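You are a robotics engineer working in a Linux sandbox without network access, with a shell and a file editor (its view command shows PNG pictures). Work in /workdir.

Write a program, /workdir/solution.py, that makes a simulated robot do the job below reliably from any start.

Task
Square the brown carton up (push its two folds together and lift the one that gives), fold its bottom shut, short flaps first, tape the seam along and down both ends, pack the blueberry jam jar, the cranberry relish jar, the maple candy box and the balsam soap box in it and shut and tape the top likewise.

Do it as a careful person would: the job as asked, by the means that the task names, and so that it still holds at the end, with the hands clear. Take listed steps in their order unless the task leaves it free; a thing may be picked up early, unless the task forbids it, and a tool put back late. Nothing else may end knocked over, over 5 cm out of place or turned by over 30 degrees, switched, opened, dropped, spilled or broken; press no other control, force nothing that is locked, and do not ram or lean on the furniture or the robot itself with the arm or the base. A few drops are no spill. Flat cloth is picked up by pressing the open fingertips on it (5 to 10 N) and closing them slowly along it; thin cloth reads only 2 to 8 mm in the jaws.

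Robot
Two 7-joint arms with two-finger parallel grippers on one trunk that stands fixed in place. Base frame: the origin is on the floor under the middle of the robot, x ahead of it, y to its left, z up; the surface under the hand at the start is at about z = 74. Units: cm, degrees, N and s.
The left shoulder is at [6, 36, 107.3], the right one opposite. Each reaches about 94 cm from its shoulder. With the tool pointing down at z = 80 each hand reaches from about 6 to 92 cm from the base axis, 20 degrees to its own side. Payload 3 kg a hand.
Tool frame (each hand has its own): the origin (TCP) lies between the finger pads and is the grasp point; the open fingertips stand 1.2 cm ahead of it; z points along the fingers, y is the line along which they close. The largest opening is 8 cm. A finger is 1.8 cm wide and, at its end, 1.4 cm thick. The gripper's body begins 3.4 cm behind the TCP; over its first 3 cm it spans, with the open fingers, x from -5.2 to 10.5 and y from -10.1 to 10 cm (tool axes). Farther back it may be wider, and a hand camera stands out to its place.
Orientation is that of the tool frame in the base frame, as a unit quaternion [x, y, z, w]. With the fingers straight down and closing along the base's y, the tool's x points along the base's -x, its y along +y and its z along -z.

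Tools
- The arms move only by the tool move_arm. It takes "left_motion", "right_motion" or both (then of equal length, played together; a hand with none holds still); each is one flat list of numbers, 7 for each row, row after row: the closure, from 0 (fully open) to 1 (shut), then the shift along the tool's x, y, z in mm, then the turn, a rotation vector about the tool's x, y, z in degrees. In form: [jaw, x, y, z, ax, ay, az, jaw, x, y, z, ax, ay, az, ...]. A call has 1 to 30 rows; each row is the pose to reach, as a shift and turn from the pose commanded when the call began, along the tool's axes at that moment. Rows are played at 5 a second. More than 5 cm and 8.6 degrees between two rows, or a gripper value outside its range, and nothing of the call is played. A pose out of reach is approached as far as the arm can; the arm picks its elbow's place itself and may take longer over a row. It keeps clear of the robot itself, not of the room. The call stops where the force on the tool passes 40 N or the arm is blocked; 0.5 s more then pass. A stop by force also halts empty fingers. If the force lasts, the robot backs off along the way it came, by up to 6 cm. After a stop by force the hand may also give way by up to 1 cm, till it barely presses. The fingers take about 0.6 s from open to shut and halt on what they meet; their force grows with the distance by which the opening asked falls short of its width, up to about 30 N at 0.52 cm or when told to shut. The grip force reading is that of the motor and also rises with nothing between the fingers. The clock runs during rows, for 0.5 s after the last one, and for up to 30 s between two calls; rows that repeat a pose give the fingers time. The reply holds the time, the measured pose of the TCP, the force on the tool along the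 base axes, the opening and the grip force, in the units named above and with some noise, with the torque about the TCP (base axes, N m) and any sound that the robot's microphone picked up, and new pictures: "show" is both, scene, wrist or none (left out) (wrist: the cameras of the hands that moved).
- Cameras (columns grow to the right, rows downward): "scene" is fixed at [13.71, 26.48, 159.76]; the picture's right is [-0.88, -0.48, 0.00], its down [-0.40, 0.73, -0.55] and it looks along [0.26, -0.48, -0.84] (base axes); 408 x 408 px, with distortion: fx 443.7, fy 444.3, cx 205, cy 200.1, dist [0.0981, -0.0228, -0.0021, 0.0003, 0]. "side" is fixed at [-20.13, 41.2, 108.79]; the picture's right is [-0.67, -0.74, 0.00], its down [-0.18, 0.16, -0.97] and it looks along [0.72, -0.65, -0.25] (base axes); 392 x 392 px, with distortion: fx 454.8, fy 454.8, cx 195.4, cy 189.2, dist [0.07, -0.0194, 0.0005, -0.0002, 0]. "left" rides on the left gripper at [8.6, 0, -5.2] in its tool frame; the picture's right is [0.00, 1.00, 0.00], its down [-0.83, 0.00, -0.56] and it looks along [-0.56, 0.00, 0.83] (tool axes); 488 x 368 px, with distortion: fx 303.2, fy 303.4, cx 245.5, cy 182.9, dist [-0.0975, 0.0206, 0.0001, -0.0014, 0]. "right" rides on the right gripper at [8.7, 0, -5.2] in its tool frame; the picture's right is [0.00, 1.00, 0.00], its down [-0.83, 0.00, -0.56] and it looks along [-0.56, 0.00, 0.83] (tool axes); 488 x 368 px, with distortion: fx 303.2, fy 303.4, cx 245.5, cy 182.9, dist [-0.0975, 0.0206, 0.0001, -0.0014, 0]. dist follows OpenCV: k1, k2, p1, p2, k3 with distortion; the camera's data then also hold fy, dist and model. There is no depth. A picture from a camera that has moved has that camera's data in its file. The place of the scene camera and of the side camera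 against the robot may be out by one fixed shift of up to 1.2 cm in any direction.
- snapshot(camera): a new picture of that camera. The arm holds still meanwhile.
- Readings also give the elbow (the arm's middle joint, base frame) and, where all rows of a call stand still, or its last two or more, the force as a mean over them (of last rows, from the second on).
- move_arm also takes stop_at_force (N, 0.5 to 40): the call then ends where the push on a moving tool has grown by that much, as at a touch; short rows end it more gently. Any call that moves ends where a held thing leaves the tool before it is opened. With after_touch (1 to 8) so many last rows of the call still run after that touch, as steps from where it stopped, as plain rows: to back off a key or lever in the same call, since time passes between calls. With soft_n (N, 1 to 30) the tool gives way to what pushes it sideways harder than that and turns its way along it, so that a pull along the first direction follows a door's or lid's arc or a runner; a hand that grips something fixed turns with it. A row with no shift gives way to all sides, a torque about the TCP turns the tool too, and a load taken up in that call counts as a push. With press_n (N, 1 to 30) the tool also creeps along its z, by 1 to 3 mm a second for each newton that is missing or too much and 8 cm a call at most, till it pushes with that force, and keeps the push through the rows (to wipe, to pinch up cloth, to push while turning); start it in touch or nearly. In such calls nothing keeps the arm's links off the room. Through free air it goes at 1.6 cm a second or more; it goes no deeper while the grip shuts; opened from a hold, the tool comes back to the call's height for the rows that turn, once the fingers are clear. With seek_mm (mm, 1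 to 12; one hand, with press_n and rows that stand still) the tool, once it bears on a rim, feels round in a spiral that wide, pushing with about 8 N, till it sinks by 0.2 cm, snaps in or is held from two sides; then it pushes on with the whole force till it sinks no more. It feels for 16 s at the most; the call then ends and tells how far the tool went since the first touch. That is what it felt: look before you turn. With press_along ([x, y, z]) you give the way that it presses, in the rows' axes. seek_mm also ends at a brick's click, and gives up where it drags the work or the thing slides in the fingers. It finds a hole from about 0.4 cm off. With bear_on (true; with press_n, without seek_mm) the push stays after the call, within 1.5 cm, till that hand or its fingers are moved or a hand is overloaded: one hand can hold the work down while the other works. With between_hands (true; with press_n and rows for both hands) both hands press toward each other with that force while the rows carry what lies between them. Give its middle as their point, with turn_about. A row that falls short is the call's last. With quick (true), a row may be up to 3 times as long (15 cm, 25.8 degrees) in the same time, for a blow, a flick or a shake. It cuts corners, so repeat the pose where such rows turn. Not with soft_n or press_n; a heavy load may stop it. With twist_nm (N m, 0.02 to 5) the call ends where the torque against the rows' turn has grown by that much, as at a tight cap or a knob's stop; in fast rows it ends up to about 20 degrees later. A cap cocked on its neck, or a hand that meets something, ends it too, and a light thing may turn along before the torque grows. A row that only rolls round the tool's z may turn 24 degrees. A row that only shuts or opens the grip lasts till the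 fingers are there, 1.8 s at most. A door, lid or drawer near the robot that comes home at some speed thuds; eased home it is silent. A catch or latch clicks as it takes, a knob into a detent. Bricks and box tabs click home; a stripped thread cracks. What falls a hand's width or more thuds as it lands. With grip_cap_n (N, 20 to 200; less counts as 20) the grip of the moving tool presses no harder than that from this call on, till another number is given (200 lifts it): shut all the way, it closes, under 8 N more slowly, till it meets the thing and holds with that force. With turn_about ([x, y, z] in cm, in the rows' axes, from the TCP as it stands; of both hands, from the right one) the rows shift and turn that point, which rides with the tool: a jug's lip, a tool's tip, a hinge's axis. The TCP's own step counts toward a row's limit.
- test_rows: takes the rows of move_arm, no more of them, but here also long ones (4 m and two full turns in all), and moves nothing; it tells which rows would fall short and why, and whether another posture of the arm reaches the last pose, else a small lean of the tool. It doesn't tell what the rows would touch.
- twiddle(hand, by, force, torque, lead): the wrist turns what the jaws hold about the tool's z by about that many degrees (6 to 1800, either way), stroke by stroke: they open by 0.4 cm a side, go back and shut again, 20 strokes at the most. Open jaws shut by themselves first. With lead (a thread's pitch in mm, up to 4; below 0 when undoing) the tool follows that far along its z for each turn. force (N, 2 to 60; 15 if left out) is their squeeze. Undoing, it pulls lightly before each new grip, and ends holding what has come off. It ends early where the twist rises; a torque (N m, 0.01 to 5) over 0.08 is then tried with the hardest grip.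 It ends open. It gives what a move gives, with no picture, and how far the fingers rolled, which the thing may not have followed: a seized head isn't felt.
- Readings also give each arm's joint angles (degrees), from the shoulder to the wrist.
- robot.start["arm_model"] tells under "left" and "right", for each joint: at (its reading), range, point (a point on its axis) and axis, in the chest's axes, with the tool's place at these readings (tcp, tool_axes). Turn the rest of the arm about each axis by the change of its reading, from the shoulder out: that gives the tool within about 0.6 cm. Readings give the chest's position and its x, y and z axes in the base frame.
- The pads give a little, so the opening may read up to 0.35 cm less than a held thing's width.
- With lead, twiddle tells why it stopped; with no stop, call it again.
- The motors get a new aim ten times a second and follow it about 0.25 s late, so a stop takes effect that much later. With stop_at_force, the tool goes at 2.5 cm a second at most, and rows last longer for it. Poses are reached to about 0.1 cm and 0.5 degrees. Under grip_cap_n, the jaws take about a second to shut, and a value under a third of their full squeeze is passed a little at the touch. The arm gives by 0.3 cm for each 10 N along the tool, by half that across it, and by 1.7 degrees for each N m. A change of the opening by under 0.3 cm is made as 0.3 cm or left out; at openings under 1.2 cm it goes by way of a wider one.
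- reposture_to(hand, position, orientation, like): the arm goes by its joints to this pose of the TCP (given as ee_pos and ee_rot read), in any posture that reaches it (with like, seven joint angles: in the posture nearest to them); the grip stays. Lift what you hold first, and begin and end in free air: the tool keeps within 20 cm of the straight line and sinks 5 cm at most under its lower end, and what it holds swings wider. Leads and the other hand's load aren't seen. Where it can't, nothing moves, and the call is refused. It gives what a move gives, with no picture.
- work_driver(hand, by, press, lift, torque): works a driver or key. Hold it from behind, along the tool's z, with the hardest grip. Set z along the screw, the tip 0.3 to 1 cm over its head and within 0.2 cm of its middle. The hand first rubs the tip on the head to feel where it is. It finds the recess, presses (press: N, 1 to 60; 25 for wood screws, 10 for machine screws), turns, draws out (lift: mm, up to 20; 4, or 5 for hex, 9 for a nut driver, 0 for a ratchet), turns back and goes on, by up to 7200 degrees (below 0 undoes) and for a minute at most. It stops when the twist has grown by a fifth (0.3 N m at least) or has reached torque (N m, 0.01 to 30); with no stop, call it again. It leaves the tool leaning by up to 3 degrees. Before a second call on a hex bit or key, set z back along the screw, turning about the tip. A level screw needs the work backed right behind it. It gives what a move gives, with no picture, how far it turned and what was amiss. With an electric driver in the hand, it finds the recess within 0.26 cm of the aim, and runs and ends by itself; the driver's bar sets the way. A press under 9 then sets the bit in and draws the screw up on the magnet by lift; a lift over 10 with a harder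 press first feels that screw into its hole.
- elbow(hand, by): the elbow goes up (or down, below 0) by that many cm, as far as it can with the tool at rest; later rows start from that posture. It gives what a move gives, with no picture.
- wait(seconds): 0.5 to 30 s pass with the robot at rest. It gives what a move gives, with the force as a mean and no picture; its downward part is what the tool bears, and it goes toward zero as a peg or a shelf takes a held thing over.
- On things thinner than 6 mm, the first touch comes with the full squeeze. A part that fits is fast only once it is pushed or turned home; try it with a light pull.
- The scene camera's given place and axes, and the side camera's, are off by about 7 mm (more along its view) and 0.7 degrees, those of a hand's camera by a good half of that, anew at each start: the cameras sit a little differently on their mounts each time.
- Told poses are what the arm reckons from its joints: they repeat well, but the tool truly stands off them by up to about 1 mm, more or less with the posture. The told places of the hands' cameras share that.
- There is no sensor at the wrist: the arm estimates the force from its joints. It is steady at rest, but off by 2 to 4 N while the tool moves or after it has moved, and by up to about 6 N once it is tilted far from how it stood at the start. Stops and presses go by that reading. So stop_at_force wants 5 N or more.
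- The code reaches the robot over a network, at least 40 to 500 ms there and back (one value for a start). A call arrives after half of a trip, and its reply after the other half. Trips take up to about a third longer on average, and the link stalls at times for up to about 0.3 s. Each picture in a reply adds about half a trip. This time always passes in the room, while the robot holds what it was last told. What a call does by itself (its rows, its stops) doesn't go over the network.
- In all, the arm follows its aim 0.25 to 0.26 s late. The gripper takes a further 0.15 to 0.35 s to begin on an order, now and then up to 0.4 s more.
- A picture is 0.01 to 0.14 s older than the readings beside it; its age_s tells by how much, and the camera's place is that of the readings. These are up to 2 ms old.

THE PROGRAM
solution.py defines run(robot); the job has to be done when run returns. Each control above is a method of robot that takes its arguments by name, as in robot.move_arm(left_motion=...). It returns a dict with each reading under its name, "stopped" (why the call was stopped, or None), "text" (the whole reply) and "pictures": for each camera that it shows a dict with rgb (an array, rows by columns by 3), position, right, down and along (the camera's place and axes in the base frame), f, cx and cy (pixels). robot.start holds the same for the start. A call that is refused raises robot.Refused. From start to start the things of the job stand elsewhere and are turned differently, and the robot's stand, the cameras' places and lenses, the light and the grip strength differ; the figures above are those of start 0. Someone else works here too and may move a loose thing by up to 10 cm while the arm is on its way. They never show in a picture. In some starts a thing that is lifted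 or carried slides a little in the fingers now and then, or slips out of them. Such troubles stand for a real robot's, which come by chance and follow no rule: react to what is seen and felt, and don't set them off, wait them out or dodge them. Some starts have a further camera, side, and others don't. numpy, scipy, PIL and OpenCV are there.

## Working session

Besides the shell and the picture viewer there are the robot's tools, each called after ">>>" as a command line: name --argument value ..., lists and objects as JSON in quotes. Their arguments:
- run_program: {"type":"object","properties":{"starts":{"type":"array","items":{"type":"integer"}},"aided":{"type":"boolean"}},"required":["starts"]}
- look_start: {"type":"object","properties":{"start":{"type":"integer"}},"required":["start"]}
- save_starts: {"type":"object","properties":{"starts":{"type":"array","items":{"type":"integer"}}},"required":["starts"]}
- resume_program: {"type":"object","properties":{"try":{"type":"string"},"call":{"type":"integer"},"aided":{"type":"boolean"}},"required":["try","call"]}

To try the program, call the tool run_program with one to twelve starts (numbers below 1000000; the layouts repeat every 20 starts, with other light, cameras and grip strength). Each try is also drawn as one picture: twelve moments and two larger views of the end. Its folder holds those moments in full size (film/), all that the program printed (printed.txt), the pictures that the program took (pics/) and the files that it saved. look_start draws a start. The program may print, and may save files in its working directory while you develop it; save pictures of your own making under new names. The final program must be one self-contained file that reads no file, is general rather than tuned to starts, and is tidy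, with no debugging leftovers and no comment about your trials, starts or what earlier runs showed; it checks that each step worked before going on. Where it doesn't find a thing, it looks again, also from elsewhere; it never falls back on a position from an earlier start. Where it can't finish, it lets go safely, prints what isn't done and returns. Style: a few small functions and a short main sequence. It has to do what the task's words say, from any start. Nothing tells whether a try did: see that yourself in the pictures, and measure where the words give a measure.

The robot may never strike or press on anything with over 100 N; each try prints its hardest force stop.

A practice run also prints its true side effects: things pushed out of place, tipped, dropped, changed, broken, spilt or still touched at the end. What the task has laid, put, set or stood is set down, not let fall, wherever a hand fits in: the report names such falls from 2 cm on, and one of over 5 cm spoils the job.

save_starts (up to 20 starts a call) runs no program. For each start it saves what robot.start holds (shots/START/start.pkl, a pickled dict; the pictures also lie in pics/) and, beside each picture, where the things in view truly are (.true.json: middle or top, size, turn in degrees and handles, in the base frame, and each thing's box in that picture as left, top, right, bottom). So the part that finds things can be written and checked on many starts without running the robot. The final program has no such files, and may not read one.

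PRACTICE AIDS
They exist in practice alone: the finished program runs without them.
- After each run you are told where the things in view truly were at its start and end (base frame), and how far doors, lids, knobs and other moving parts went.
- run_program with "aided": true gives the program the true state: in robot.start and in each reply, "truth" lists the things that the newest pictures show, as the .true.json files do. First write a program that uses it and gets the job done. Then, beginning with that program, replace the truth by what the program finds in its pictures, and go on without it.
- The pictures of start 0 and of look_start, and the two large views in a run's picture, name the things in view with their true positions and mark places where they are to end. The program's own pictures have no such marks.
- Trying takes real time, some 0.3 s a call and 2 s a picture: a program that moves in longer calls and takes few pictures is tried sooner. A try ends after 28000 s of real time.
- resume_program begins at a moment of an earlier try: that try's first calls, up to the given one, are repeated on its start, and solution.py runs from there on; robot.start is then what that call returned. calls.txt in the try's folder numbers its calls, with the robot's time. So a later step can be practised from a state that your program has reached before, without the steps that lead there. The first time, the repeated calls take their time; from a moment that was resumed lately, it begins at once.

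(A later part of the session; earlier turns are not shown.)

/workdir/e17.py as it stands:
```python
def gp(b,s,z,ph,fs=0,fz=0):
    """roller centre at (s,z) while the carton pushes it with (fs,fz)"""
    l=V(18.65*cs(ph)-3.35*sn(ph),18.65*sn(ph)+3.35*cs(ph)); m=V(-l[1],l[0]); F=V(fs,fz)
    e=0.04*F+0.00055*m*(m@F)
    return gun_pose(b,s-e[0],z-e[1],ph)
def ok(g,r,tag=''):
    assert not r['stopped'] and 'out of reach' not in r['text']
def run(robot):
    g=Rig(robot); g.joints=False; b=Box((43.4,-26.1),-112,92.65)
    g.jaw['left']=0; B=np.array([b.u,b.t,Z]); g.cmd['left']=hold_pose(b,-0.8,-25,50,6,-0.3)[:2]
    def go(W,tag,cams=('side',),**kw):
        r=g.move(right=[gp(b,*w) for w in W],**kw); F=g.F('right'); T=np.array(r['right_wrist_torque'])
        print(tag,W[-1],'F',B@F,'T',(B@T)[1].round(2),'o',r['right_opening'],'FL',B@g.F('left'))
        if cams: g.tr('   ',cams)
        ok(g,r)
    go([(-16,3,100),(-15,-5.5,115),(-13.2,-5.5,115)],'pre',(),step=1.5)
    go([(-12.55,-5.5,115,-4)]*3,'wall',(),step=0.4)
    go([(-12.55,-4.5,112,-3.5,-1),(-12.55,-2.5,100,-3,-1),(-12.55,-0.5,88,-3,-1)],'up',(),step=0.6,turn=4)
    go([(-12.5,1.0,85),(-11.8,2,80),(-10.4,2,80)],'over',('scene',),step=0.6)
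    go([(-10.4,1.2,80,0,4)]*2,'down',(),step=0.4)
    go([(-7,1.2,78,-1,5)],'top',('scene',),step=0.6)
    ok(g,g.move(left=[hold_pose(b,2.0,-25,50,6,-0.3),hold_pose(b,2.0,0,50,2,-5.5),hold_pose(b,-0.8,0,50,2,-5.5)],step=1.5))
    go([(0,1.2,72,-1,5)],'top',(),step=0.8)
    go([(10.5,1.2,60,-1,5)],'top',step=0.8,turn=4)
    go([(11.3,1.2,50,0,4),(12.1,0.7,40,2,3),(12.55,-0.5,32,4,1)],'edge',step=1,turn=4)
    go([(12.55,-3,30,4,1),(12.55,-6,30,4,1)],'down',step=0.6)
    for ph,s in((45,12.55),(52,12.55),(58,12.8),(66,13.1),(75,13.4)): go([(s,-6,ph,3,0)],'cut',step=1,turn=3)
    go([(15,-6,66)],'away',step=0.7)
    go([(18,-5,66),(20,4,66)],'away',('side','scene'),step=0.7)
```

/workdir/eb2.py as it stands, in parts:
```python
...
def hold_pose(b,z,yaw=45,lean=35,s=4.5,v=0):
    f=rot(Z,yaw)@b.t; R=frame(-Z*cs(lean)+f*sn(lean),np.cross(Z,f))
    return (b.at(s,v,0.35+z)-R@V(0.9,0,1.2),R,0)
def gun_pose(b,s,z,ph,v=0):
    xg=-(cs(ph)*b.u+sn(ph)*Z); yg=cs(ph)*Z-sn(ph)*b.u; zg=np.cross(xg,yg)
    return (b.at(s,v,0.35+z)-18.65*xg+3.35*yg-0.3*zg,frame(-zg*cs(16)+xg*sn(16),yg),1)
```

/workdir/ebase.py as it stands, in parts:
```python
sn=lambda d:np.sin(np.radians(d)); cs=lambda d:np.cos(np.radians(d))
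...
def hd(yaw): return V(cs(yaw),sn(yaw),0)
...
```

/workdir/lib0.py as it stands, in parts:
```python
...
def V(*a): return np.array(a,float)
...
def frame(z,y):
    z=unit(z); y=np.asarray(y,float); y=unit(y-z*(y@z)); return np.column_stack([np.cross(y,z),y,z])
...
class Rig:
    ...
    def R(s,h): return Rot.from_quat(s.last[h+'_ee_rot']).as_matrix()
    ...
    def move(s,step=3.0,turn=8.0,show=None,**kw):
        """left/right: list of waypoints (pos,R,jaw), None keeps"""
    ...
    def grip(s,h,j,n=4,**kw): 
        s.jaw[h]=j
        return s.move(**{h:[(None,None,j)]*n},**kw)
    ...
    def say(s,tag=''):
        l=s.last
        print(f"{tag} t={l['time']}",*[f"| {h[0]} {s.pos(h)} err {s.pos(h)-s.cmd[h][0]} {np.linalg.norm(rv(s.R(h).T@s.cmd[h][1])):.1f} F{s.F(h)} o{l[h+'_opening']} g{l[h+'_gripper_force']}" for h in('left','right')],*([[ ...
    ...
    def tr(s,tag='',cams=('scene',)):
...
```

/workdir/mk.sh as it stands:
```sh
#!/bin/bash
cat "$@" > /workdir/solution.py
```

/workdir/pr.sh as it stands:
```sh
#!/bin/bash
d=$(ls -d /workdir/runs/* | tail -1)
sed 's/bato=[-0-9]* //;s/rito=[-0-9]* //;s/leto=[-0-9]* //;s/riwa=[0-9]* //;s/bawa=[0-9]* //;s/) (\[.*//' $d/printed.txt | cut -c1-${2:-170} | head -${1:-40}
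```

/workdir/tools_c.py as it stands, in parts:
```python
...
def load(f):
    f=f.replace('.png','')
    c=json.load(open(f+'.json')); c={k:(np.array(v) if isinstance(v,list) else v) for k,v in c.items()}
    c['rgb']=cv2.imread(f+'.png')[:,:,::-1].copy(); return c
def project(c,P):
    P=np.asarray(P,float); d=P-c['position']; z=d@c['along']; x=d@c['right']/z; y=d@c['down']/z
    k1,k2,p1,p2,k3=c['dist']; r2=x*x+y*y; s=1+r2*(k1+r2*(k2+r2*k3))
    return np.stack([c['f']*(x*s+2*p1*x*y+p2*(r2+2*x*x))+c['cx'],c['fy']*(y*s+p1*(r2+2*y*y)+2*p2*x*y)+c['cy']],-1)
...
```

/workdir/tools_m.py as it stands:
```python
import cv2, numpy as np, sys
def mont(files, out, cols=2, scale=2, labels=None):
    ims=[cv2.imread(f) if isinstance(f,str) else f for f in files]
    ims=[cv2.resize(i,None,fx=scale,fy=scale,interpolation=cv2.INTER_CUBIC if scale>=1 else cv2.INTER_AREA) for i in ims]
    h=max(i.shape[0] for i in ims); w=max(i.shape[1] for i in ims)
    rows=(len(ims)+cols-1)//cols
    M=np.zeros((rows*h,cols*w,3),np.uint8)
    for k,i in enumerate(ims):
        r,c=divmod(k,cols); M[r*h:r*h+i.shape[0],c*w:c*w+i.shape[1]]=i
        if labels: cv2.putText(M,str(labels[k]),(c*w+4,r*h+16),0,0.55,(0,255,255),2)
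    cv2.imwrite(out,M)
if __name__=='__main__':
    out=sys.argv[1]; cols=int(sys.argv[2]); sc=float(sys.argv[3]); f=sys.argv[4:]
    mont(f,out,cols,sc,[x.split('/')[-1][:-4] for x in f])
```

```bash
cd /workdir && ./pr.sh 50 130 | grep -v "^    babo" | head -22; python3 - <<'E'
from tools_c import *
import glob
d=sorted(glob.glob('runs/*'))[-1]
fs=sorted(glob.glob(d+'/pics/*_side.png'))[-10:]
u=np.array([np.cos(np.radians(-112)),np.sin(np.radians(-112)),0])
ims=[];lab=[]
for f in fs:
    c=load(f); p=project(c,np.array([43.4,-26.1,92])+12*u).astype(int); ims.append(cv2.imread(f)[max(p[1]-65,0):p[1]+55,max(p[0]-60,0):p[0]+60]); lab.append(f[-12:-4])
mont(ims,'tmp/a.png',5,3,lab)
E
```

```text
pre (-13.2, -5.5, 115) F [ 0.27 -1.73 -6.5 ] T 0.14 o 2.2 FL [ 0.54  0.54 13.2 ]
TEXT ['heard: rip']
wall (-12.55, -5.5, 115, -4) F [-2.67 -0.32 -7.1 ] T 0.55 o 2.22 FL [ 0.67  0.49 13.3 ]
up (-12.55, -0.5, 88, -3, -1) F [-2.99  0.19 -6.7 ] T 0.51 o 2.22 FL [ 0.56  0.22 14.2 ]
over (-10.4, 2, 80) F [ 1.19 -1.35 -7.2 ] T -0.14 o 2.2 FL [ 0.87 -0.29 13.5 ]
TEXT ['heard: snap, rip']
down (-10.4, 1.2, 80, 0, 4) F [ 2.57 -1.55  3.9 ] T -0.12 o 2.2 FL [ 0.91 -0.39 13.5 ]
TEXT ['heard: rip']
top (-7, 1.2, 78, -1, 5) F [-1.11  0.09  3.1 ] T 0.41 o 2.2 FL [ 4.46  0.18 12.8 ]
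TEXT ['heard: rip']
TEXT ['heard: rip, rip']
top (0, 1.2, 72, -1, 5) F [-0.3  -0.34  4.8 ] T 0.49 o 2.2 FL [ 1.26 -0.46 14.7 ]
TEXT ['heard: rip, rip, rip']
top (10.5, 1.2, 60, -1, 5) F [-1.59 -0.86  2.2 ] T 0.58 o 2.2 FL [ 1.32 -0.33 14.6 ]
edge (12.55, -0.5, 32, 4, 1) F [10.46 -0.52  9.3 ] T 0.69 o 2.2 FL [ 2.08  1.27 16.  ]
down (12.55, -6, 30, 4, 1) F [10.04 -2.42  4.  ] T 1.31 o 2.93 FL [ 1.56  0.95 15.6 ]
cut (12.55, -6, 45, 3, 0) F [15.09 -2.1   9.  ] T 1.2 o 3.1 FL [ 0.83  0.88 16.4 ]
cut (12.55, -6, 52, 3, 0) F [11.94 -1.   10.1 ] T 1.22 o 3.21 FL [ 2.66  0.1  15.  ]
cut (12.8, -6, 58, 3, 0) F [11.72 -0.44 12.1 ] T 1.17 o 3.34 FL [ 2.79  0.05 14.5 ]
TEXT ['heard: snap']
cut (13.1, -6, 66, 3, 0) F [ 1.92 -2.35 -6.1 ] T -0.25 o 2.2 FL [ 2.4  -0.33 13.4 ]
cut (13.4, -6, 75, 3, 0) F [ 0.97 -1.33 -7.5 ] T -0.14 o 2.2 FL [ 2.14 -0.22 13.6 ]
```

View /workdir/tmp/a.png

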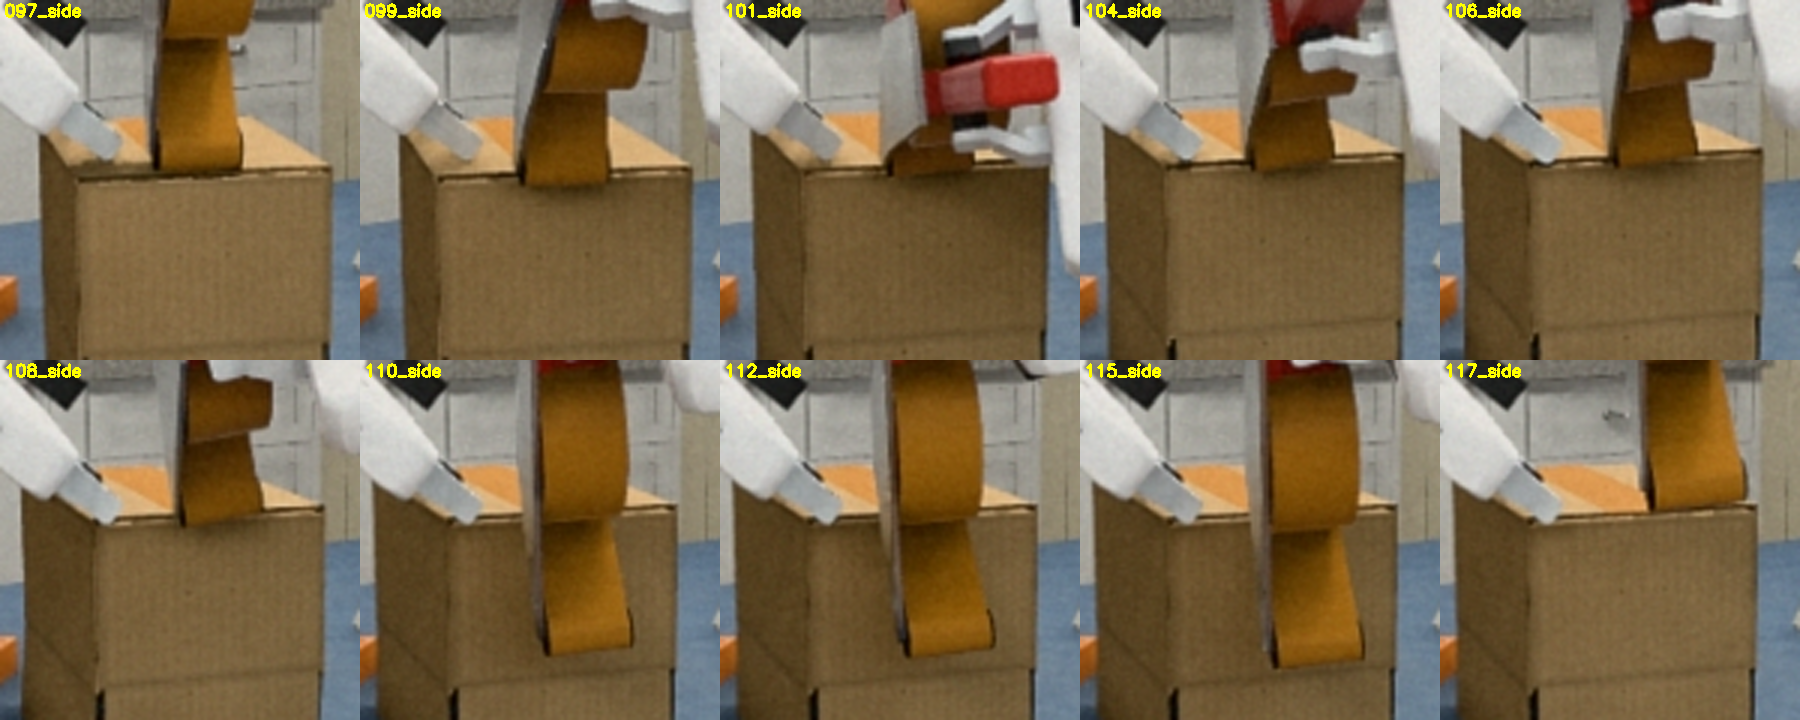

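```bash
cd /workdir
python3 - <<'E'
s=open('/workdir/e17.py').read()
a=s.index("    go([(-16,3,100)")
s=s[:a]+'''    go([(-16,3,100),(-15,-5.5,115),(-13.2,-5.5,115)],'pre',(),step=1.5)
    go([(-12.55,-5.5,115,-4)]*3,'wall',(),step=0.4)
    go([(-12.55,-4.5,112,-3.5,-1),(-12.55,-2.5,100,-3,-1),(-12.55,-0.8,90,-3,-1)],'up',(),step=0.6,turn=4)
    go([(-11.85,0,80),(-11.6,0.6,74),(-11.1,1.1,70),(-10.8,1.5,70),(-10.6,1.5,70),(-10.5,1.2,70,0,5),(-10.4,1.2,70,0,5)],'over',('scene',),step=0.4,turn=4)
    go([(-7,1.2,72,-1,6)],'top',('scene',),step=0.6)
    ok(g,g.move(left=[hold_pose(b,2.0,-25,50,6,-0.3),hold_pose(b,2.0,0,50,2,-5.5),hold_pose(b,-1.1,0,50,2,-5.5)],step=1.5))
    go([(10.5,1.2,75,-1,6)],'top',step=0.8,turn=4)
    go([(11.2,1.0,75),(11.7,0.85,75),(11.85,0.4,75),(11.9,-0.2,75),(11.9,-0.7,72)],'edge',step=0.4,turn=4)
    go([(12.55,-0.8,a,3.5,0) for a in(65,50,35)],'turn',step=1,turn=4)
    go([(12.55,-3,32,3.5,1),(12.55,-6,32,3.5,1)],'down',step=0.6)
    for ph,s in((45,12.55),(55,12.7),(66,13.1),(75,13.4)): go([(s,-6,ph,2,0)],'cut',step=1,turn=3)
    go([(15,-6,66)],'away',step=0.7)
    go([(18,-5,66),(20,4,66)],'away',('side','scene'),step=0.7)
'''
s=s.replace("return gun_pose(b,s-e[0],z-e[1],ph)","return gun_pose(b,s-e[0]+0.25*cs(ph),z-e[1]+0.25*sn(ph),ph)")
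open('/workdir/e17.py','w').write(s)
E
./mk.sh lib0.py ebase.py eb2.py e17.py
cat > zoom.py <<'E'
# zoom.py cam n x y z half cols scale : crops of newest run round a 3D point
from tools_c import *
import glob,sys
cam=sys.argv[1]; n=int(sys.argv[2]); P=np.array(list(map(float,sys.argv[3:6]))); h=int(sys.argv[6])
d=sorted(glob.glob('/workdir/runs/*'))[-1]
ims=[];lab=[]
for f in sorted(glob.glob(d+f'/pics/*_{cam}.png'))[-n:]:
    c=load(f); p=project(c,P).astype(int); ims.append(cv2.imread(f)[max(p[1]-h,0):p[1]+h,max(p[0]-h,0):p[0]+h]); lab.append(f.split('/')[-1][:3])
mont(ims,'/workdir/tmp/a.png',int(sys.argv[7]),float(sys.argv[8]),lab)
E
```

```text
(no output)
```

>>> resume_program --try "030_start14" --call 60 --aided true

```text
start 14: the program ran to its end; ended at 188 s after 29 calls; force stops 0; side effects: gift carton front bottom is still touched; gift gun is still touched; picture: runs/032_start14/film.png
truly, at the start (base frame, cm): brown carton middle [47.6, -17.6, 74.2], turned -94.0 degrees; blueberry jam jar middle [63.4, 6.1, 76.8], turned 159.0 degrees; brown carton inside top [42.7, -17.3, 81.8], turned -94.0 degrees; cranberry relish jar middle [64.2, 14.7, 76.8], turned -90.0 degrees; maple candy box middle [42.0, 3.3, 75.5], turned -137.0 degrees; balsam soap box middle [44.9, 17.2, 75.5], turned -153.0 degrees; brown carton back wall middle [46.5, -32.6, 75.1], turned to 178.0 degrees (shut 90.0, open 0.0); brown carton back bottom flap middle [37.1, -31.9, 75.1], turned to 0.0 degrees (shut 90.0, open 0.0); brown carton right wall middle [46.2, -36.1, 74.4], turned to 2.0 degrees (shut 90.0, open 0.0); brown carton back top flap middle [55.8, -33.3, 75.1], turned to 0.0 degrees (shut 90.0, open 0.0); brown carton right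 bottom flap middle [37.2, -35.4, 74.4], turned to -0.0 degrees (shut 90.0, open 0.0); brown carton left wall middle [47.9, -14.1, 74.8], turned to 2.0 degrees (shut 90.0, open 0.0); brown carton front bottom flap middle [38.3, -16.9, 74.2], turned to 0.0 degrees (shut 90.0, open 0.0); brown carton left bottom flap middle [38.9, -13.4, 74.8], turned to 0.0 degrees (shut 90.0, open 0.0); brown carton right top flap middle [55.2, -36.8, 74.4], turned to -0.0 degrees (shut 90.0, open 0.0); brown carton front top flap middle [57.0, -18.3, 74.2], turned to 0.0 degrees (shut 90.0, open 0.0)
truly, at the end (base frame, cm): brown carton middle [36.1, -23.2, 87.1], turned -112.0 degrees; blueberry jam jar middle [63.4, 6.1, 76.8], turned 159.0 degrees; brown carton inside top [43.2, -26.0, 92.1], turned -112.0 degrees; cranberry relish jar middle [64.2, 14.7, 76.8], turned -90.0 degrees; maple candy box middle [42.0, 3.3, 75.5], turned -137.0 degrees; balsam soap box middle [44.9, 17.2, 75.5], turned -153.0 degrees; brown carton front bottom flap middle [39.6, -24.6, 92.7], turned to 90.4 degrees (shut 90.0, open 0.0); red tape gun middle [35.7, -45.7, 111.5], turned 58.0 degrees; brown carton right bottom flap middle [40.5, -32.9, 92.3], turned to 90.7 degrees (shut 90.0, open 0.0); brown carton back bottom flap middle [46.8, -27.6, 92.7], turned to 90.4 degrees (shut 90.0, open 0.0); brown carton left bottom flap middle [45.9, -19.2, 92.3], turned to 90.7 degrees (shut 90.0, open 0.0); brown carton right wall middle [39.1, -36.5, 87.1], turned to 89.4 degrees (shut 90.0, open 0.0); brown carton back wall middle [50.3, -29.0, 87.1], turned to 90.6 degrees (shut 90.0, open 0.0); brown carton left wall middle [47.3, -15.7, 87.1], turned to 89.4 degrees (shut 90.0, open 0.0); brown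 carton front top flap middle [36.3, -23.3, 77.8], turned to 4.0 degrees (shut 90.0, open 0.0); brown carton right top flap middle [39.1, -36.5, 78.1], turned to -0.0 degrees (shut 90.0, open 0.0)
truly, parts that move: brown carton back wall turns from 90 (shut) to 0 (open) degrees: 178 at the start, 90.6 to 178 on the way, 90.6 at the end; brown carton back bottom flap turns from 90 (shut) to 0 (open) degrees: 0 at the start, 0 to 90.4 on the way, 90.4 at the end; brown carton right wall turns from 90 (shut) to 0 (open) degrees: 2 at the start, 2 to 89.4 on the way, 89.4 at the end; brown carton back top flap turns from 90 (shut) to 0 (open) degrees: 0 at the start, -3.8 to 0 on the way, -2.2 at the end; brown carton right bottom flap turns from 90 (shut) to 0 (open) degrees: -0 at the start, -0 to 90.7 on the way, 90.7 at the end; brown carton left wall turns from 90 (shut) to 0 (open) degrees: 2 at the start, 2 to 89.4 on the way, 89.4 at the end; brown carton front bottom flap turns from 90 (shut) to 0 (open) degrees: 0 at the start, 0 to 90.4 on the way, 90.4 at the end; brown carton left bottom flap turns from 90 (shut) to 0 (open) degrees: 0 at the start, 0 to 90.7 on the way, 90.7 at the end
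bo=90 frto=2 lebo=90 lewa=89 ribo=90 rito=-0 riwa=89 ([36.3, -23.3, 87.1], -112.0, 90) ([43.5, -26.1, 92.1], -112.0)
TEXT ['heard: rip']
TEXT ['heard: rip, rip, rip, rip']
top (10.5, 1.2, 75, -1, 6) F [-0.22 -2.14  5.  ] T 0.29 o 2.31 FL [ 2.58 -0.25 22.4 ]
    babo=90 bawa=91 frbo=90 frto=2 lebo=90 lewa=89 ribo=90 rito=-0 riwa=89 ([36.4, -23.3, 87.1], -112.0, 90) ([43.5, -26.1, 92.1], -112.0)
TEXT ['heard: rip']
edge (11.9, -0.7, 72) F [ 4.75 -0.02 19.  ] T 0.94 o 2.49 FL [ 2.45 -0.2  21.  ]
    babo=90 bawa=91 frbo=90 frto=2 lebo=90 lewa=89 ribo=90 rito=-0 riwa=89 ([36.3, -23.3, 87.1], -112.0, 90) ([43.5, -26.1, 92.1], -112.0)
TEXT ['heard: rip']
turn (12.55, -0.8, 35, 3.5, 0) F [ 2.81 -0.81 -1.5 ] T 0.32 o 2.38 FL [ 0.68  1.25 21.9 ]
    babo=90 bawa=91 frbo=90 frto=2 lebo=90 lewa=89 ribo=90 rito=-0 riwa=89 ([36.3, -23.3, 87.1], -112.0, 90) ([43.5, -26.1, 92.1], -112.0)
TEXT ['heard: rip']
down (12.55, -6, 32, 3.5, 1) F [ 1.68 -2.02  3.5 ] T 1.44 o 3.06 FL [ 1.33  1.51 21.6 ]
    babo=90 bawa=91 frbo=90 frto=2 lebo=90 lewa=89 ribo=90 rito=-0 riwa=89 ([36.3, -23.3, 87.1], -112.0, 90) ([43.5, -26.1, 92.1], -112.0)
TEXT ['heard: rip']
cut (12.55, -6, 45, 2, 0) F [ 1.53 -2.19  3.1 ] T 1.52 o 3.23 FL [ 2.15  1.62 20.1 ]
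    babo=90 bawa=91 frbo=90 frto=2 lebo=90 lewa=89 ribo=90 rito=-0 riwa=89 ([36.3, -23.3, 87.1], -112.0, 90) ([43.5, -26.1, 92.1], -112.0)
TEXT ['heard: rip']
cut (12.7, -6, 55, 2, 0) F [ 2.38 -1.09  8.9 ] T 1.76 o 3.43 FL [ 1.72  0.8  20.5 ]
    babo=90 bawa=91 frbo=90 frto=2 lebo=90 lewa=89 ribo=90 rito=-0 riwa=89 ([36.4, -23.3, 87.1], -112.0, 90) ([43.5, -26.1, 92.1], -112.0)
cut (13.1, -6, 66, 2, 0) F [ 3.27 -0.08 14.1 ] T 2.44 o 3.7 FL [ 2.3   1.79 20.1 ]
    babo=90 bawa=91 frbo=90 frto=0 lebo=90 lewa=89 ribo=90 rito=-0 riwa=89 ([36.5, -23.4, 87.1], -112.0, 90) ([43.7, -26.2, 92.1], -112.0)
cut (13.4, -6, 75, 2, 0) F [ 6.16  0.23 27.6 ] T 3.99 o 3.96 FL [ 2.37  1.61 20.2 ]
    babo=90 bawa=91 frbo=90 frto=4 lebo=90 lewa=89 ribo=90 rito=-0 riwa=89 ([36.0, -23.2, 87.1], -112.0, 90) ([43.2, -26.0, 92.1], -112.0)
away (15, -6, 66) F [-0.61 -0.89  3.9 ] T 1.81 o 4.0 FL [ 1.91  1.42 20.8 ]
    babo=90 bato=-4 bawa=91 frbo=90 frto=6 lebo=91 lewa=89 ribo=91 rito=-0 riwa=89 ([35.9, -23.1, 87.1], -112.0, 90) None
TEXT ['heard: snap']
away (20, 4, 66) F [ 1.14 -2.56 -7.5 ] T -0.09 o 2.24 FL [ 1.76  1.25 21.9 ]
    babo=90 bawa=91 frbo=90 frto=4 lebo=91 lewa=89 ribo=91 rito=-0 riwa=89 ([36.1, -23.2, 87.1], -112.0, 90) ([43.2, -26.0, 92.1], -112.0)
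```

```bash
cd /workdir && ./pr.sh 50 130 | grep -v "^    babo" | head -14; python3 zoom.py side 10 39 -37 92 55 5 2.6; cp tmp/a.png tmp/b.png; python3 zoom.py scene 3 46 -20 91 55 3 3.5; python3 tools_m.py tmp/a.png 1 1 tmp/b.png tmp/a.png
```

```text
pre (-13.2, -5.5, 115) F [ 0.08 -1.8  -6.4 ] T 0.13 o 2.2 FL [ 0.84 -0.74 13.5 ]
TEXT ['heard: rip']
wall (-12.55, -5.5, 115, -4) F [-2.8  -0.27 -6.7 ] T 0.54 o 2.2 FL [ 1.52 -0.57 13.2 ]
TEXT ['heard: rip']
up (-12.55, -0.8, 90, -3, -1) F [-2.57 -1.9  -5.8 ] T 0.52 o 2.22 FL [ 1.97 -0.61 13.9 ]
TEXT ['heard: rip']
over (-10.4, 1.2, 70, 0, 5) F [ 0.69 -0.91 -0.8 ] T 0.27 o 2.2 FL [ 1.65 -0.63 14.2 ]
TEXT ['heard: rip']
top (-7, 1.2, 72, -1, 6) F [-7.18 -1.71 -3.  ] T 0.75 o 2.24 FL [ 8.86  0.77 12.5 ]
TEXT ['heard: rip']
TEXT ['heard: rip, rip, rip, rip']
top (10.5, 1.2, 75, -1, 6) F [-0.22 -2.14  5.  ] T 0.29 o 2.31 FL [ 2.58 -0.25 22.4 ]
TEXT ['heard: rip']
edge (11.9, -0.7, 72) F [ 4.75 -0.02 19.  ] T 0.94 o 2.49 FL [ 2.45 -0.2  21.  ]
```

View /workdir/tmp/a.png

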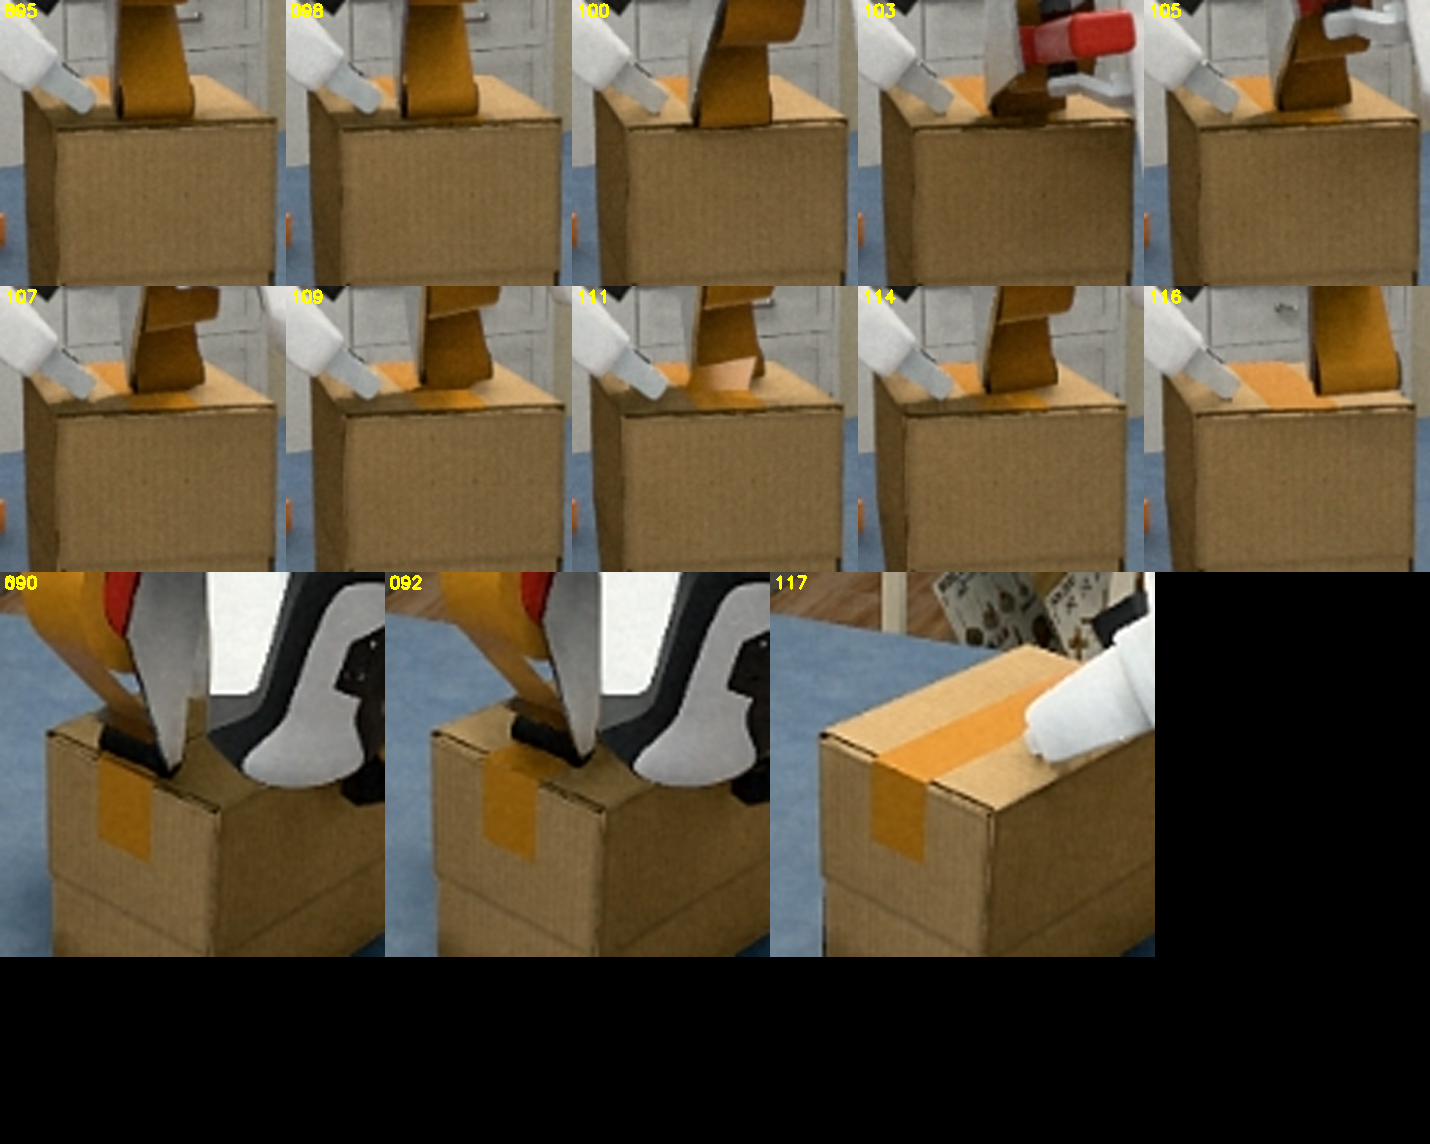

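```bash
cd /workdir
python3 - <<'E'
s=open('/workdir/e17.py').read()
a=s.index("    go([(-7,1.2,72")
s=s[:a]+'''    go([(-9.3,1.2,76,-1,5)],'top',(),step=0.6)
    ok(g,g.move(left=[hold_pose(b,2.0,-25,50,6,-0.3),hold_pose(b,2.0,0,50,2,-5.8),hold_pose(b,-1.0,0,50,2,-5.8)],step=1.5))
    go([(0,1.2,72,-1,5)],'top',(),step=0.8,turn=4)
    go([(10.5,1.2,68,-1,5)],'top',step=0.8,turn=4)
    go([(11.4,1.0,68),(12.3,0.9,68),(12.9,0.4,68),(12.9,-0.3,66),(11.9,-0.9,62)],'edge',step=0.7,turn=4)
    go([(12.55,-1.0,a,3.5,0) for a in(50,35)],'turn',step=1,turn=4)
    go([(12.55,-3,32,3.5,1),(12.55,-6,32,3.5,1)],'down',step=0.6)
    for s in(13.3,14,15,16,17,19): go([(s,-6,35)],'away',('side',) if s in(15,19) else (),step=0.7)
    go([(20,4,66)],'away',('side','scene'),step=1.5)
'''
s=s.replace("(-10.4,1.2,70,0,5)],'over',('scene',)","(-10.4,1.2,70,0,5)],'over',()")
open('/workdir/e17.py','w').write(s)
E
./mk.sh lib0.py ebase.py eb2.py e17.py
```

```text
(no output)
```

>>> resume_program --try "030_start14" --call 60 --aided true

```text
start 14: the program ran to its end; ended at 182 s after 26 calls; force stops 0; side effects: gift carton front bottom is still touched; gift gun is still touched; picture: runs/033_start14/film.png
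truly, at the start (base frame, cm): brown carton middle [47.6, -17.6, 74.2], turned -94.0 degrees; blueberry jam jar middle [63.4, 6.1, 76.8], turned 159.0 degrees; brown carton inside top [42.7, -17.3, 81.8], turned -94.0 degrees; cranberry relish jar middle [64.2, 14.7, 76.8], turned -90.0 degrees; maple candy box middle [42.0, 3.3, 75.5], turned -137.0 degrees; balsam soap box middle [44.9, 17.2, 75.5], turned -153.0 degrees; brown carton back wall middle [46.5, -32.6, 75.1], turned to 178.0 degrees (shut 90.0, open 0.0); brown carton back bottom flap middle [37.1, -31.9, 75.1], turned to 0.0 degrees (shut 90.0, open 0.0); brown carton right wall middle [46.2, -36.1, 74.4], turned to 2.0 degrees (shut 90.0, open 0.0); brown carton back top flap middle [55.8, -33.3, 75.1], turned to 0.0 degrees (shut 90.0, open 0.0); brown carton right bottom flap middle [37.2, -35.4, 74.4], turned to -0.0 degrees (shut 90.0, open 0.0); brown carton left wall middle [47.9, -14.1, 74.8], turned to 2.0 degrees (shut 90.0, open 0.0); brown carton front bottom flap middle [38.3, -16.9, 74.2], turned to 0.0 degrees (shut 90.0, open 0.0); brown carton left bottom flap middle [38.9, -13.4, 74.8], turned to 0.0 degrees (shut 90.0, open 0.0); brown carton right top flap middle [55.2, -36.8, 74.4], turned to -0.0 degrees (shut 90.0, open 0.0); brown carton front top flap middle [57.0, -18.3, 74.2], turned to 0.0 degrees (shut 90.0, open 0.0)
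truly, at the end (base frame, cm): brown carton middle [36.3, -23.3, 87.1], turned -112.0 degrees; blueberry jam jar middle [63.4, 6.1, 76.8], turned 159.0 degrees; brown carton inside top [43.5, -26.1, 92.1], turned -112.0 degrees; cranberry relish jar middle [64.2, 14.7, 76.8], turned -90.0 degrees; maple candy box middle [42.0, 3.3, 75.5], turned -137.0 degrees; balsam soap box middle [44.9, 17.2, 75.5], turned -153.0 degrees; brown carton front bottom flap middle [39.9, -24.7, 92.7], turned to 90.3 degrees (shut 90.0, open 0.0); red tape gun middle [35.2, -45.7, 111.7], turned 71.0 degrees; brown carton right bottom flap middle [40.8, -33.1, 92.3], turned to 90.2 degrees (shut 90.0, open 0.0); brown carton back bottom flap middle [47.0, -27.7, 92.7], turned to 90.3 degrees (shut 90.0, open 0.0); brown carton left bottom flap middle [46.1, -19.3, 92.3], turned to 90.3 degrees (shut 90.0, open 0.0); brown carton right wall middle [39.4, -36.6, 87.1], turned to 89.4 degrees (shut 90.0, open 0.0); brown carton back wall middle [50.6, -29.1, 87.1], turned to 90.6 degrees (shut 90.0, open 0.0); brown carton left wall middle [47.6, -15.8, 87.1], turned to 89.4 degrees (shut 90.0, open 0.0); brown carton front top flap middle [36.5, -23.4, 77.8], turned to 1.9 degrees (shut 90.0, open 0.0); brown carton right top flap middle [39.4, -36.6, 78.2], turned to -0.0 degrees (shut 90.0, open 0.0)
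truly, parts that move: brown carton back wall turns from 90 (shut) to 0 (open) degrees: 178 at the start, 90.6 to 178 on the way, 90.6 at the end; brown carton back bottom flap turns from 90 (shut) to 0 (open) degrees: 0 at the start, 0 to 90.4 on the way, 90.3 at the end; brown carton right wall turns from 90 (shut) to 0 (open) degrees: 2 at the start, 2 to 89.4 on the way, 89.4 at the end; brown carton back top flap turns from 90 (shut) to 0 (open) degrees: 0 at the start, 0 to 0 on the way, 0 at the end; brown carton right bottom flap turns from 90 (shut) to 0 (open) degrees: -0 at the start, -0 to 90.4 on the way, 90.2 at the end; brown carton left wall turns from 90 (shut) to 0 (open) degrees: 2 at the start, 2 to 89.4 on the way, 89.4 at the end; brown carton front bottom flap turns from 90 (shut) to 0 (open) degrees: 0 at the start, 0 to 90.3 on the way, 90.3 at the end; brown carton left bottom flap turns from 90 (shut) to 0 (open) degrees: 0 at the start, 0 to 90.4 on the way, 90.3 at the end
.5, 115) F [ 0.08 -1.8  -6.4 ] T 0.13 o 2.2 FL [ 0.84 -0.74 13.5 ]
TEXT ['heard: rip']
wall (-12.55, -5.5, 115, -4) F [-2.8  -0.27 -6.7 ] T 0.54 o 2.2 FL [ 1.52 -0.57 13.2 ]
TEXT ['heard: rip']
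up (-12.55, -0.8, 90, -3, -1) F [-2.57 -1.9  -5.8 ] T 0.52 o 2.22 FL [ 1.97 -0.61 13.9 ]
TEXT ['heard: rip']
over (-10.4, 1.2, 70, 0, 5) F [ 0.69 -0.91 -0.8 ] T 0.27 o 2.2 FL [ 1.65 -0.63 14.2 ]
top (-9.3, 1.2, 76, -1, 5) F [0.31 0.56 1.1 ] T 0.1 o 2.2 FL [ 1.75 -0.59 14.  ]
TEXT ['heard: rip, rip, rip']
top (0, 1.2, 72, -1, 5) F [ 0.49 -0.67 -0.8 ] T 0.26 o 2.2 FL [ 1.09  1.84 16.5 ]
TEXT ['heard: rip, rip, rip']
top (10.5, 1.2, 68, -1, 5) F [ 0.47 -0.35  3.5 ] T 0.53 o 2.2 FL [ 1.09  1.84 16.5 ]
    babo=90 bawa=91 frbo=90 frto=2 lebo=90 lewa=89 ribo=90 rito=-0 riwa=89 ([36.3, -23.3, 87.1], -112.0, 90) ([43.5, -26.1, 92.1], -112.0)
edge (11.9, -0.9, 62) F [ 4.07 -1.27 -6.3 ] T -0.74 o 2.22 FL [ 2.    0.92 18.5 ]
    babo=90 bawa=91 frbo=90 frto=2 lebo=90 lewa=89 ribo=90 rito=-0 riwa=89 ([36.3, -23.3, 87.1], -112.0, 90) ([43.5, -26.1, 92.1], -112.0)
turn (12.55, -1.0, 35, 3.5, 0) F [ 1.19 -1.35 -6.8 ] T -0.28 o 2.27 FL [ 2.1  -0.66 20.3 ]
    babo=90 bawa=91 frbo=90 frto=2 lebo=90 lewa=89 ribo=90 rito=-0 riwa=89 ([36.3, -23.3, 87.1], -112.0, 90) ([43.5, -26.1, 92.1], -112.0)
down (12.55, -6, 32, 3.5, 1) F [ 0.75 -1.85 -7.5 ] T -0.14 o 2.27 FL [ 2.1  -0.66 20.  ]
    babo=90 bawa=91 frbo=90 frto=2 lebo=90 lewa=89 ribo=90 rito=-0 riwa=89 ([36.3, -23.3, 87.1], -112.0, 90) ([43.5, -26.1, 92.1], -112.0)
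away (13.3, -6, 35) F [ 1.24 -3.06 -7.3 ] T -0.27 o 2.27 FL [ 2.19 -0.62 19.8 ]
away (14, -6, 35) F [-0.01 -1.84 -6.8 ] T -0.21 o 2.27 FL [ 2.14 -0.75 20.1 ]
away (15, -6, 35) F [ 0.39 -1.24 -7.2 ] T -0.34 o 2.27 FL [ 2.23 -0.72 19.7 ]
    babo=90 bawa=91 frbo=90 frto=2 lebo=90 lewa=89 ribo=90 rito=-0 riwa=89 ([36.3, -23.3, 87.1], -112.0, 90) ([43.5, -26.1, 92.1], -112.0)
away (16, -6, 35) F [-0.07 -0.89 -6.3 ] T -0.33 o 2.27 FL [ 2.16 -0.53 19.9 ]
away (17, -6, 35) F [ 0.41 -1.02 -6.2 ] T -0.14 o 2.27 FL [ 2.23 -0.72 19.8 ]
TEXT ['heard: snap']
away (19, -6, 35) F [ 1.55 -2.5  -7.6 ] T -0.24 o 2.27 FL [ 2.1  -0.66 19.7 ]
    babo=90 bawa=91 frbo=90 frto=2 lebo=90 lewa=89 ribo=90 rito=-0 riwa=89 ([36.3, -23.3, 87.1], -112.0, 90) ([43.5, -26.1, 92.1], -112.0)
away (20, 4, 66) F [ 2.53 -0.92 -7.4 ] T -0.11 o 2.27 FL [ 2.29 -0.59 18.3 ]
    babo=90 bawa=91 frbo=90 frto=2 lebo=90 lewa=89 ribo=90 rito=-0 riwa=89 ([36.3, -23.3, 87.1], -112.0, 90) ([43.5, -26.1, 92.1], -112.0)
```

```bash
cd /workdir && ./pr.sh 50 130 | grep -v "^    babo" | sed -n 6,14p; python3 zoom.py side 7 39 -37 92 55 4 3
```

```text
TEXT ['heard: rip']
over (-10.4, 1.2, 70, 0, 5) F [ 0.69 -0.91 -0.8 ] T 0.27 o 2.2 FL [ 1.65 -0.63 14.2 ]
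top (-9.3, 1.2, 76, -1, 5) F [0.31 0.56 1.1 ] T 0.1 o 2.2 FL [ 1.75 -0.59 14.  ]
TEXT ['heard: rip, rip, rip']
top (0, 1.2, 72, -1, 5) F [ 0.49 -0.67 -0.8 ] T 0.26 o 2.2 FL [ 1.09  1.84 16.5 ]
TEXT ['heard: rip, rip, rip']
top (10.5, 1.2, 68, -1, 5) F [ 0.47 -0.35  3.5 ] T 0.53 o 2.2 FL [ 1.09  1.84 16.5 ]
edge (11.9, -0.9, 62) F [ 4.07 -1.27 -6.3 ] T -0.74 o 2.22 FL [ 2.    0.92 18.5 ]
turn (12.55, -1.0, 35, 3.5, 0) F [ 1.19 -1.35 -6.8 ] T -0.28 o 2.27 FL [ 2.1  -0.66 20.3 ]
```

View /workdir/tmp/a.png

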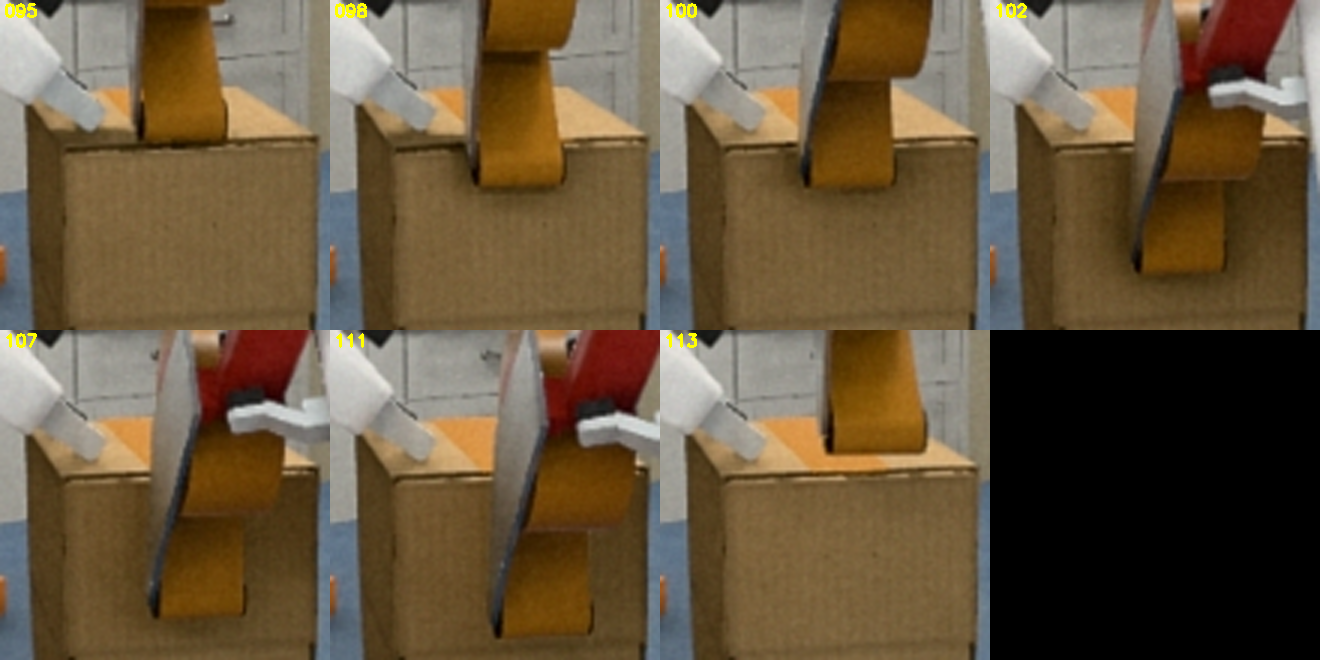

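```bash
cd /workdir
python3 - <<'E'
s=open('/workdir/e17.py').read()
a=s.index("    go([(11.4,1.0,68)")
s=s[:a]+'''    go([(11.4,1.0,68),(12.3,0.9,68),(12.9,0.4,68),(12.9,-0.3,66),(11.5,-0.8,62)],'edge',step=0.7,turn=4)
    go([(11.45,-0.8,50),(11.4,-0.8,32)],'turn',step=1,turn=4)
    go([(11.4,-3,30)],'down',step=0.6)
    go([(11.4,-5.5,30)],'down',step=0.6)
    for s in(15,17,19,21): go([(s,-5.5,35)],'away',('side',) if s in(19,) else (),step=0.7)
    go([(20,4,66)],'away',('side','scene'),step=1.5)
    ok(g,g.move(left=[hold_pose(b,4,0,50,2,-5.8),hold_pose(b,12,0,30,-12,-6)],step=2))
    gc=V(53.19,-55.7,76.7); gx=hd(23.3); gy=np.cross(Z,gx); grip=gc-4.5*gx-1.8*gy; R=frame(-Z*cs(16)+gx*sn(16),gy)
    ok(g,g.move(right=[gun_pose(b,24,3,70,8),(grip+Z*26,R),(grip+Z*3,)],step=2.5,turn=6)); g.tr('',('side',)); print(g.truth.get('red tape gun'))
    g.move(right=[(grip,)],step=0.5); g.say(); g.grip('right',0.4,5); g.move(right=[(grip-R[:,2]*6,),(grip+Z*25,)]); g.tr('',('side',)); print(g.truth.get('red tape gun'))
'''
open('/workdir/e17.py','w').write(s)
E
./mk.sh lib0.py ebase.py eb2.py e17.py
```

```text
(no output)
```

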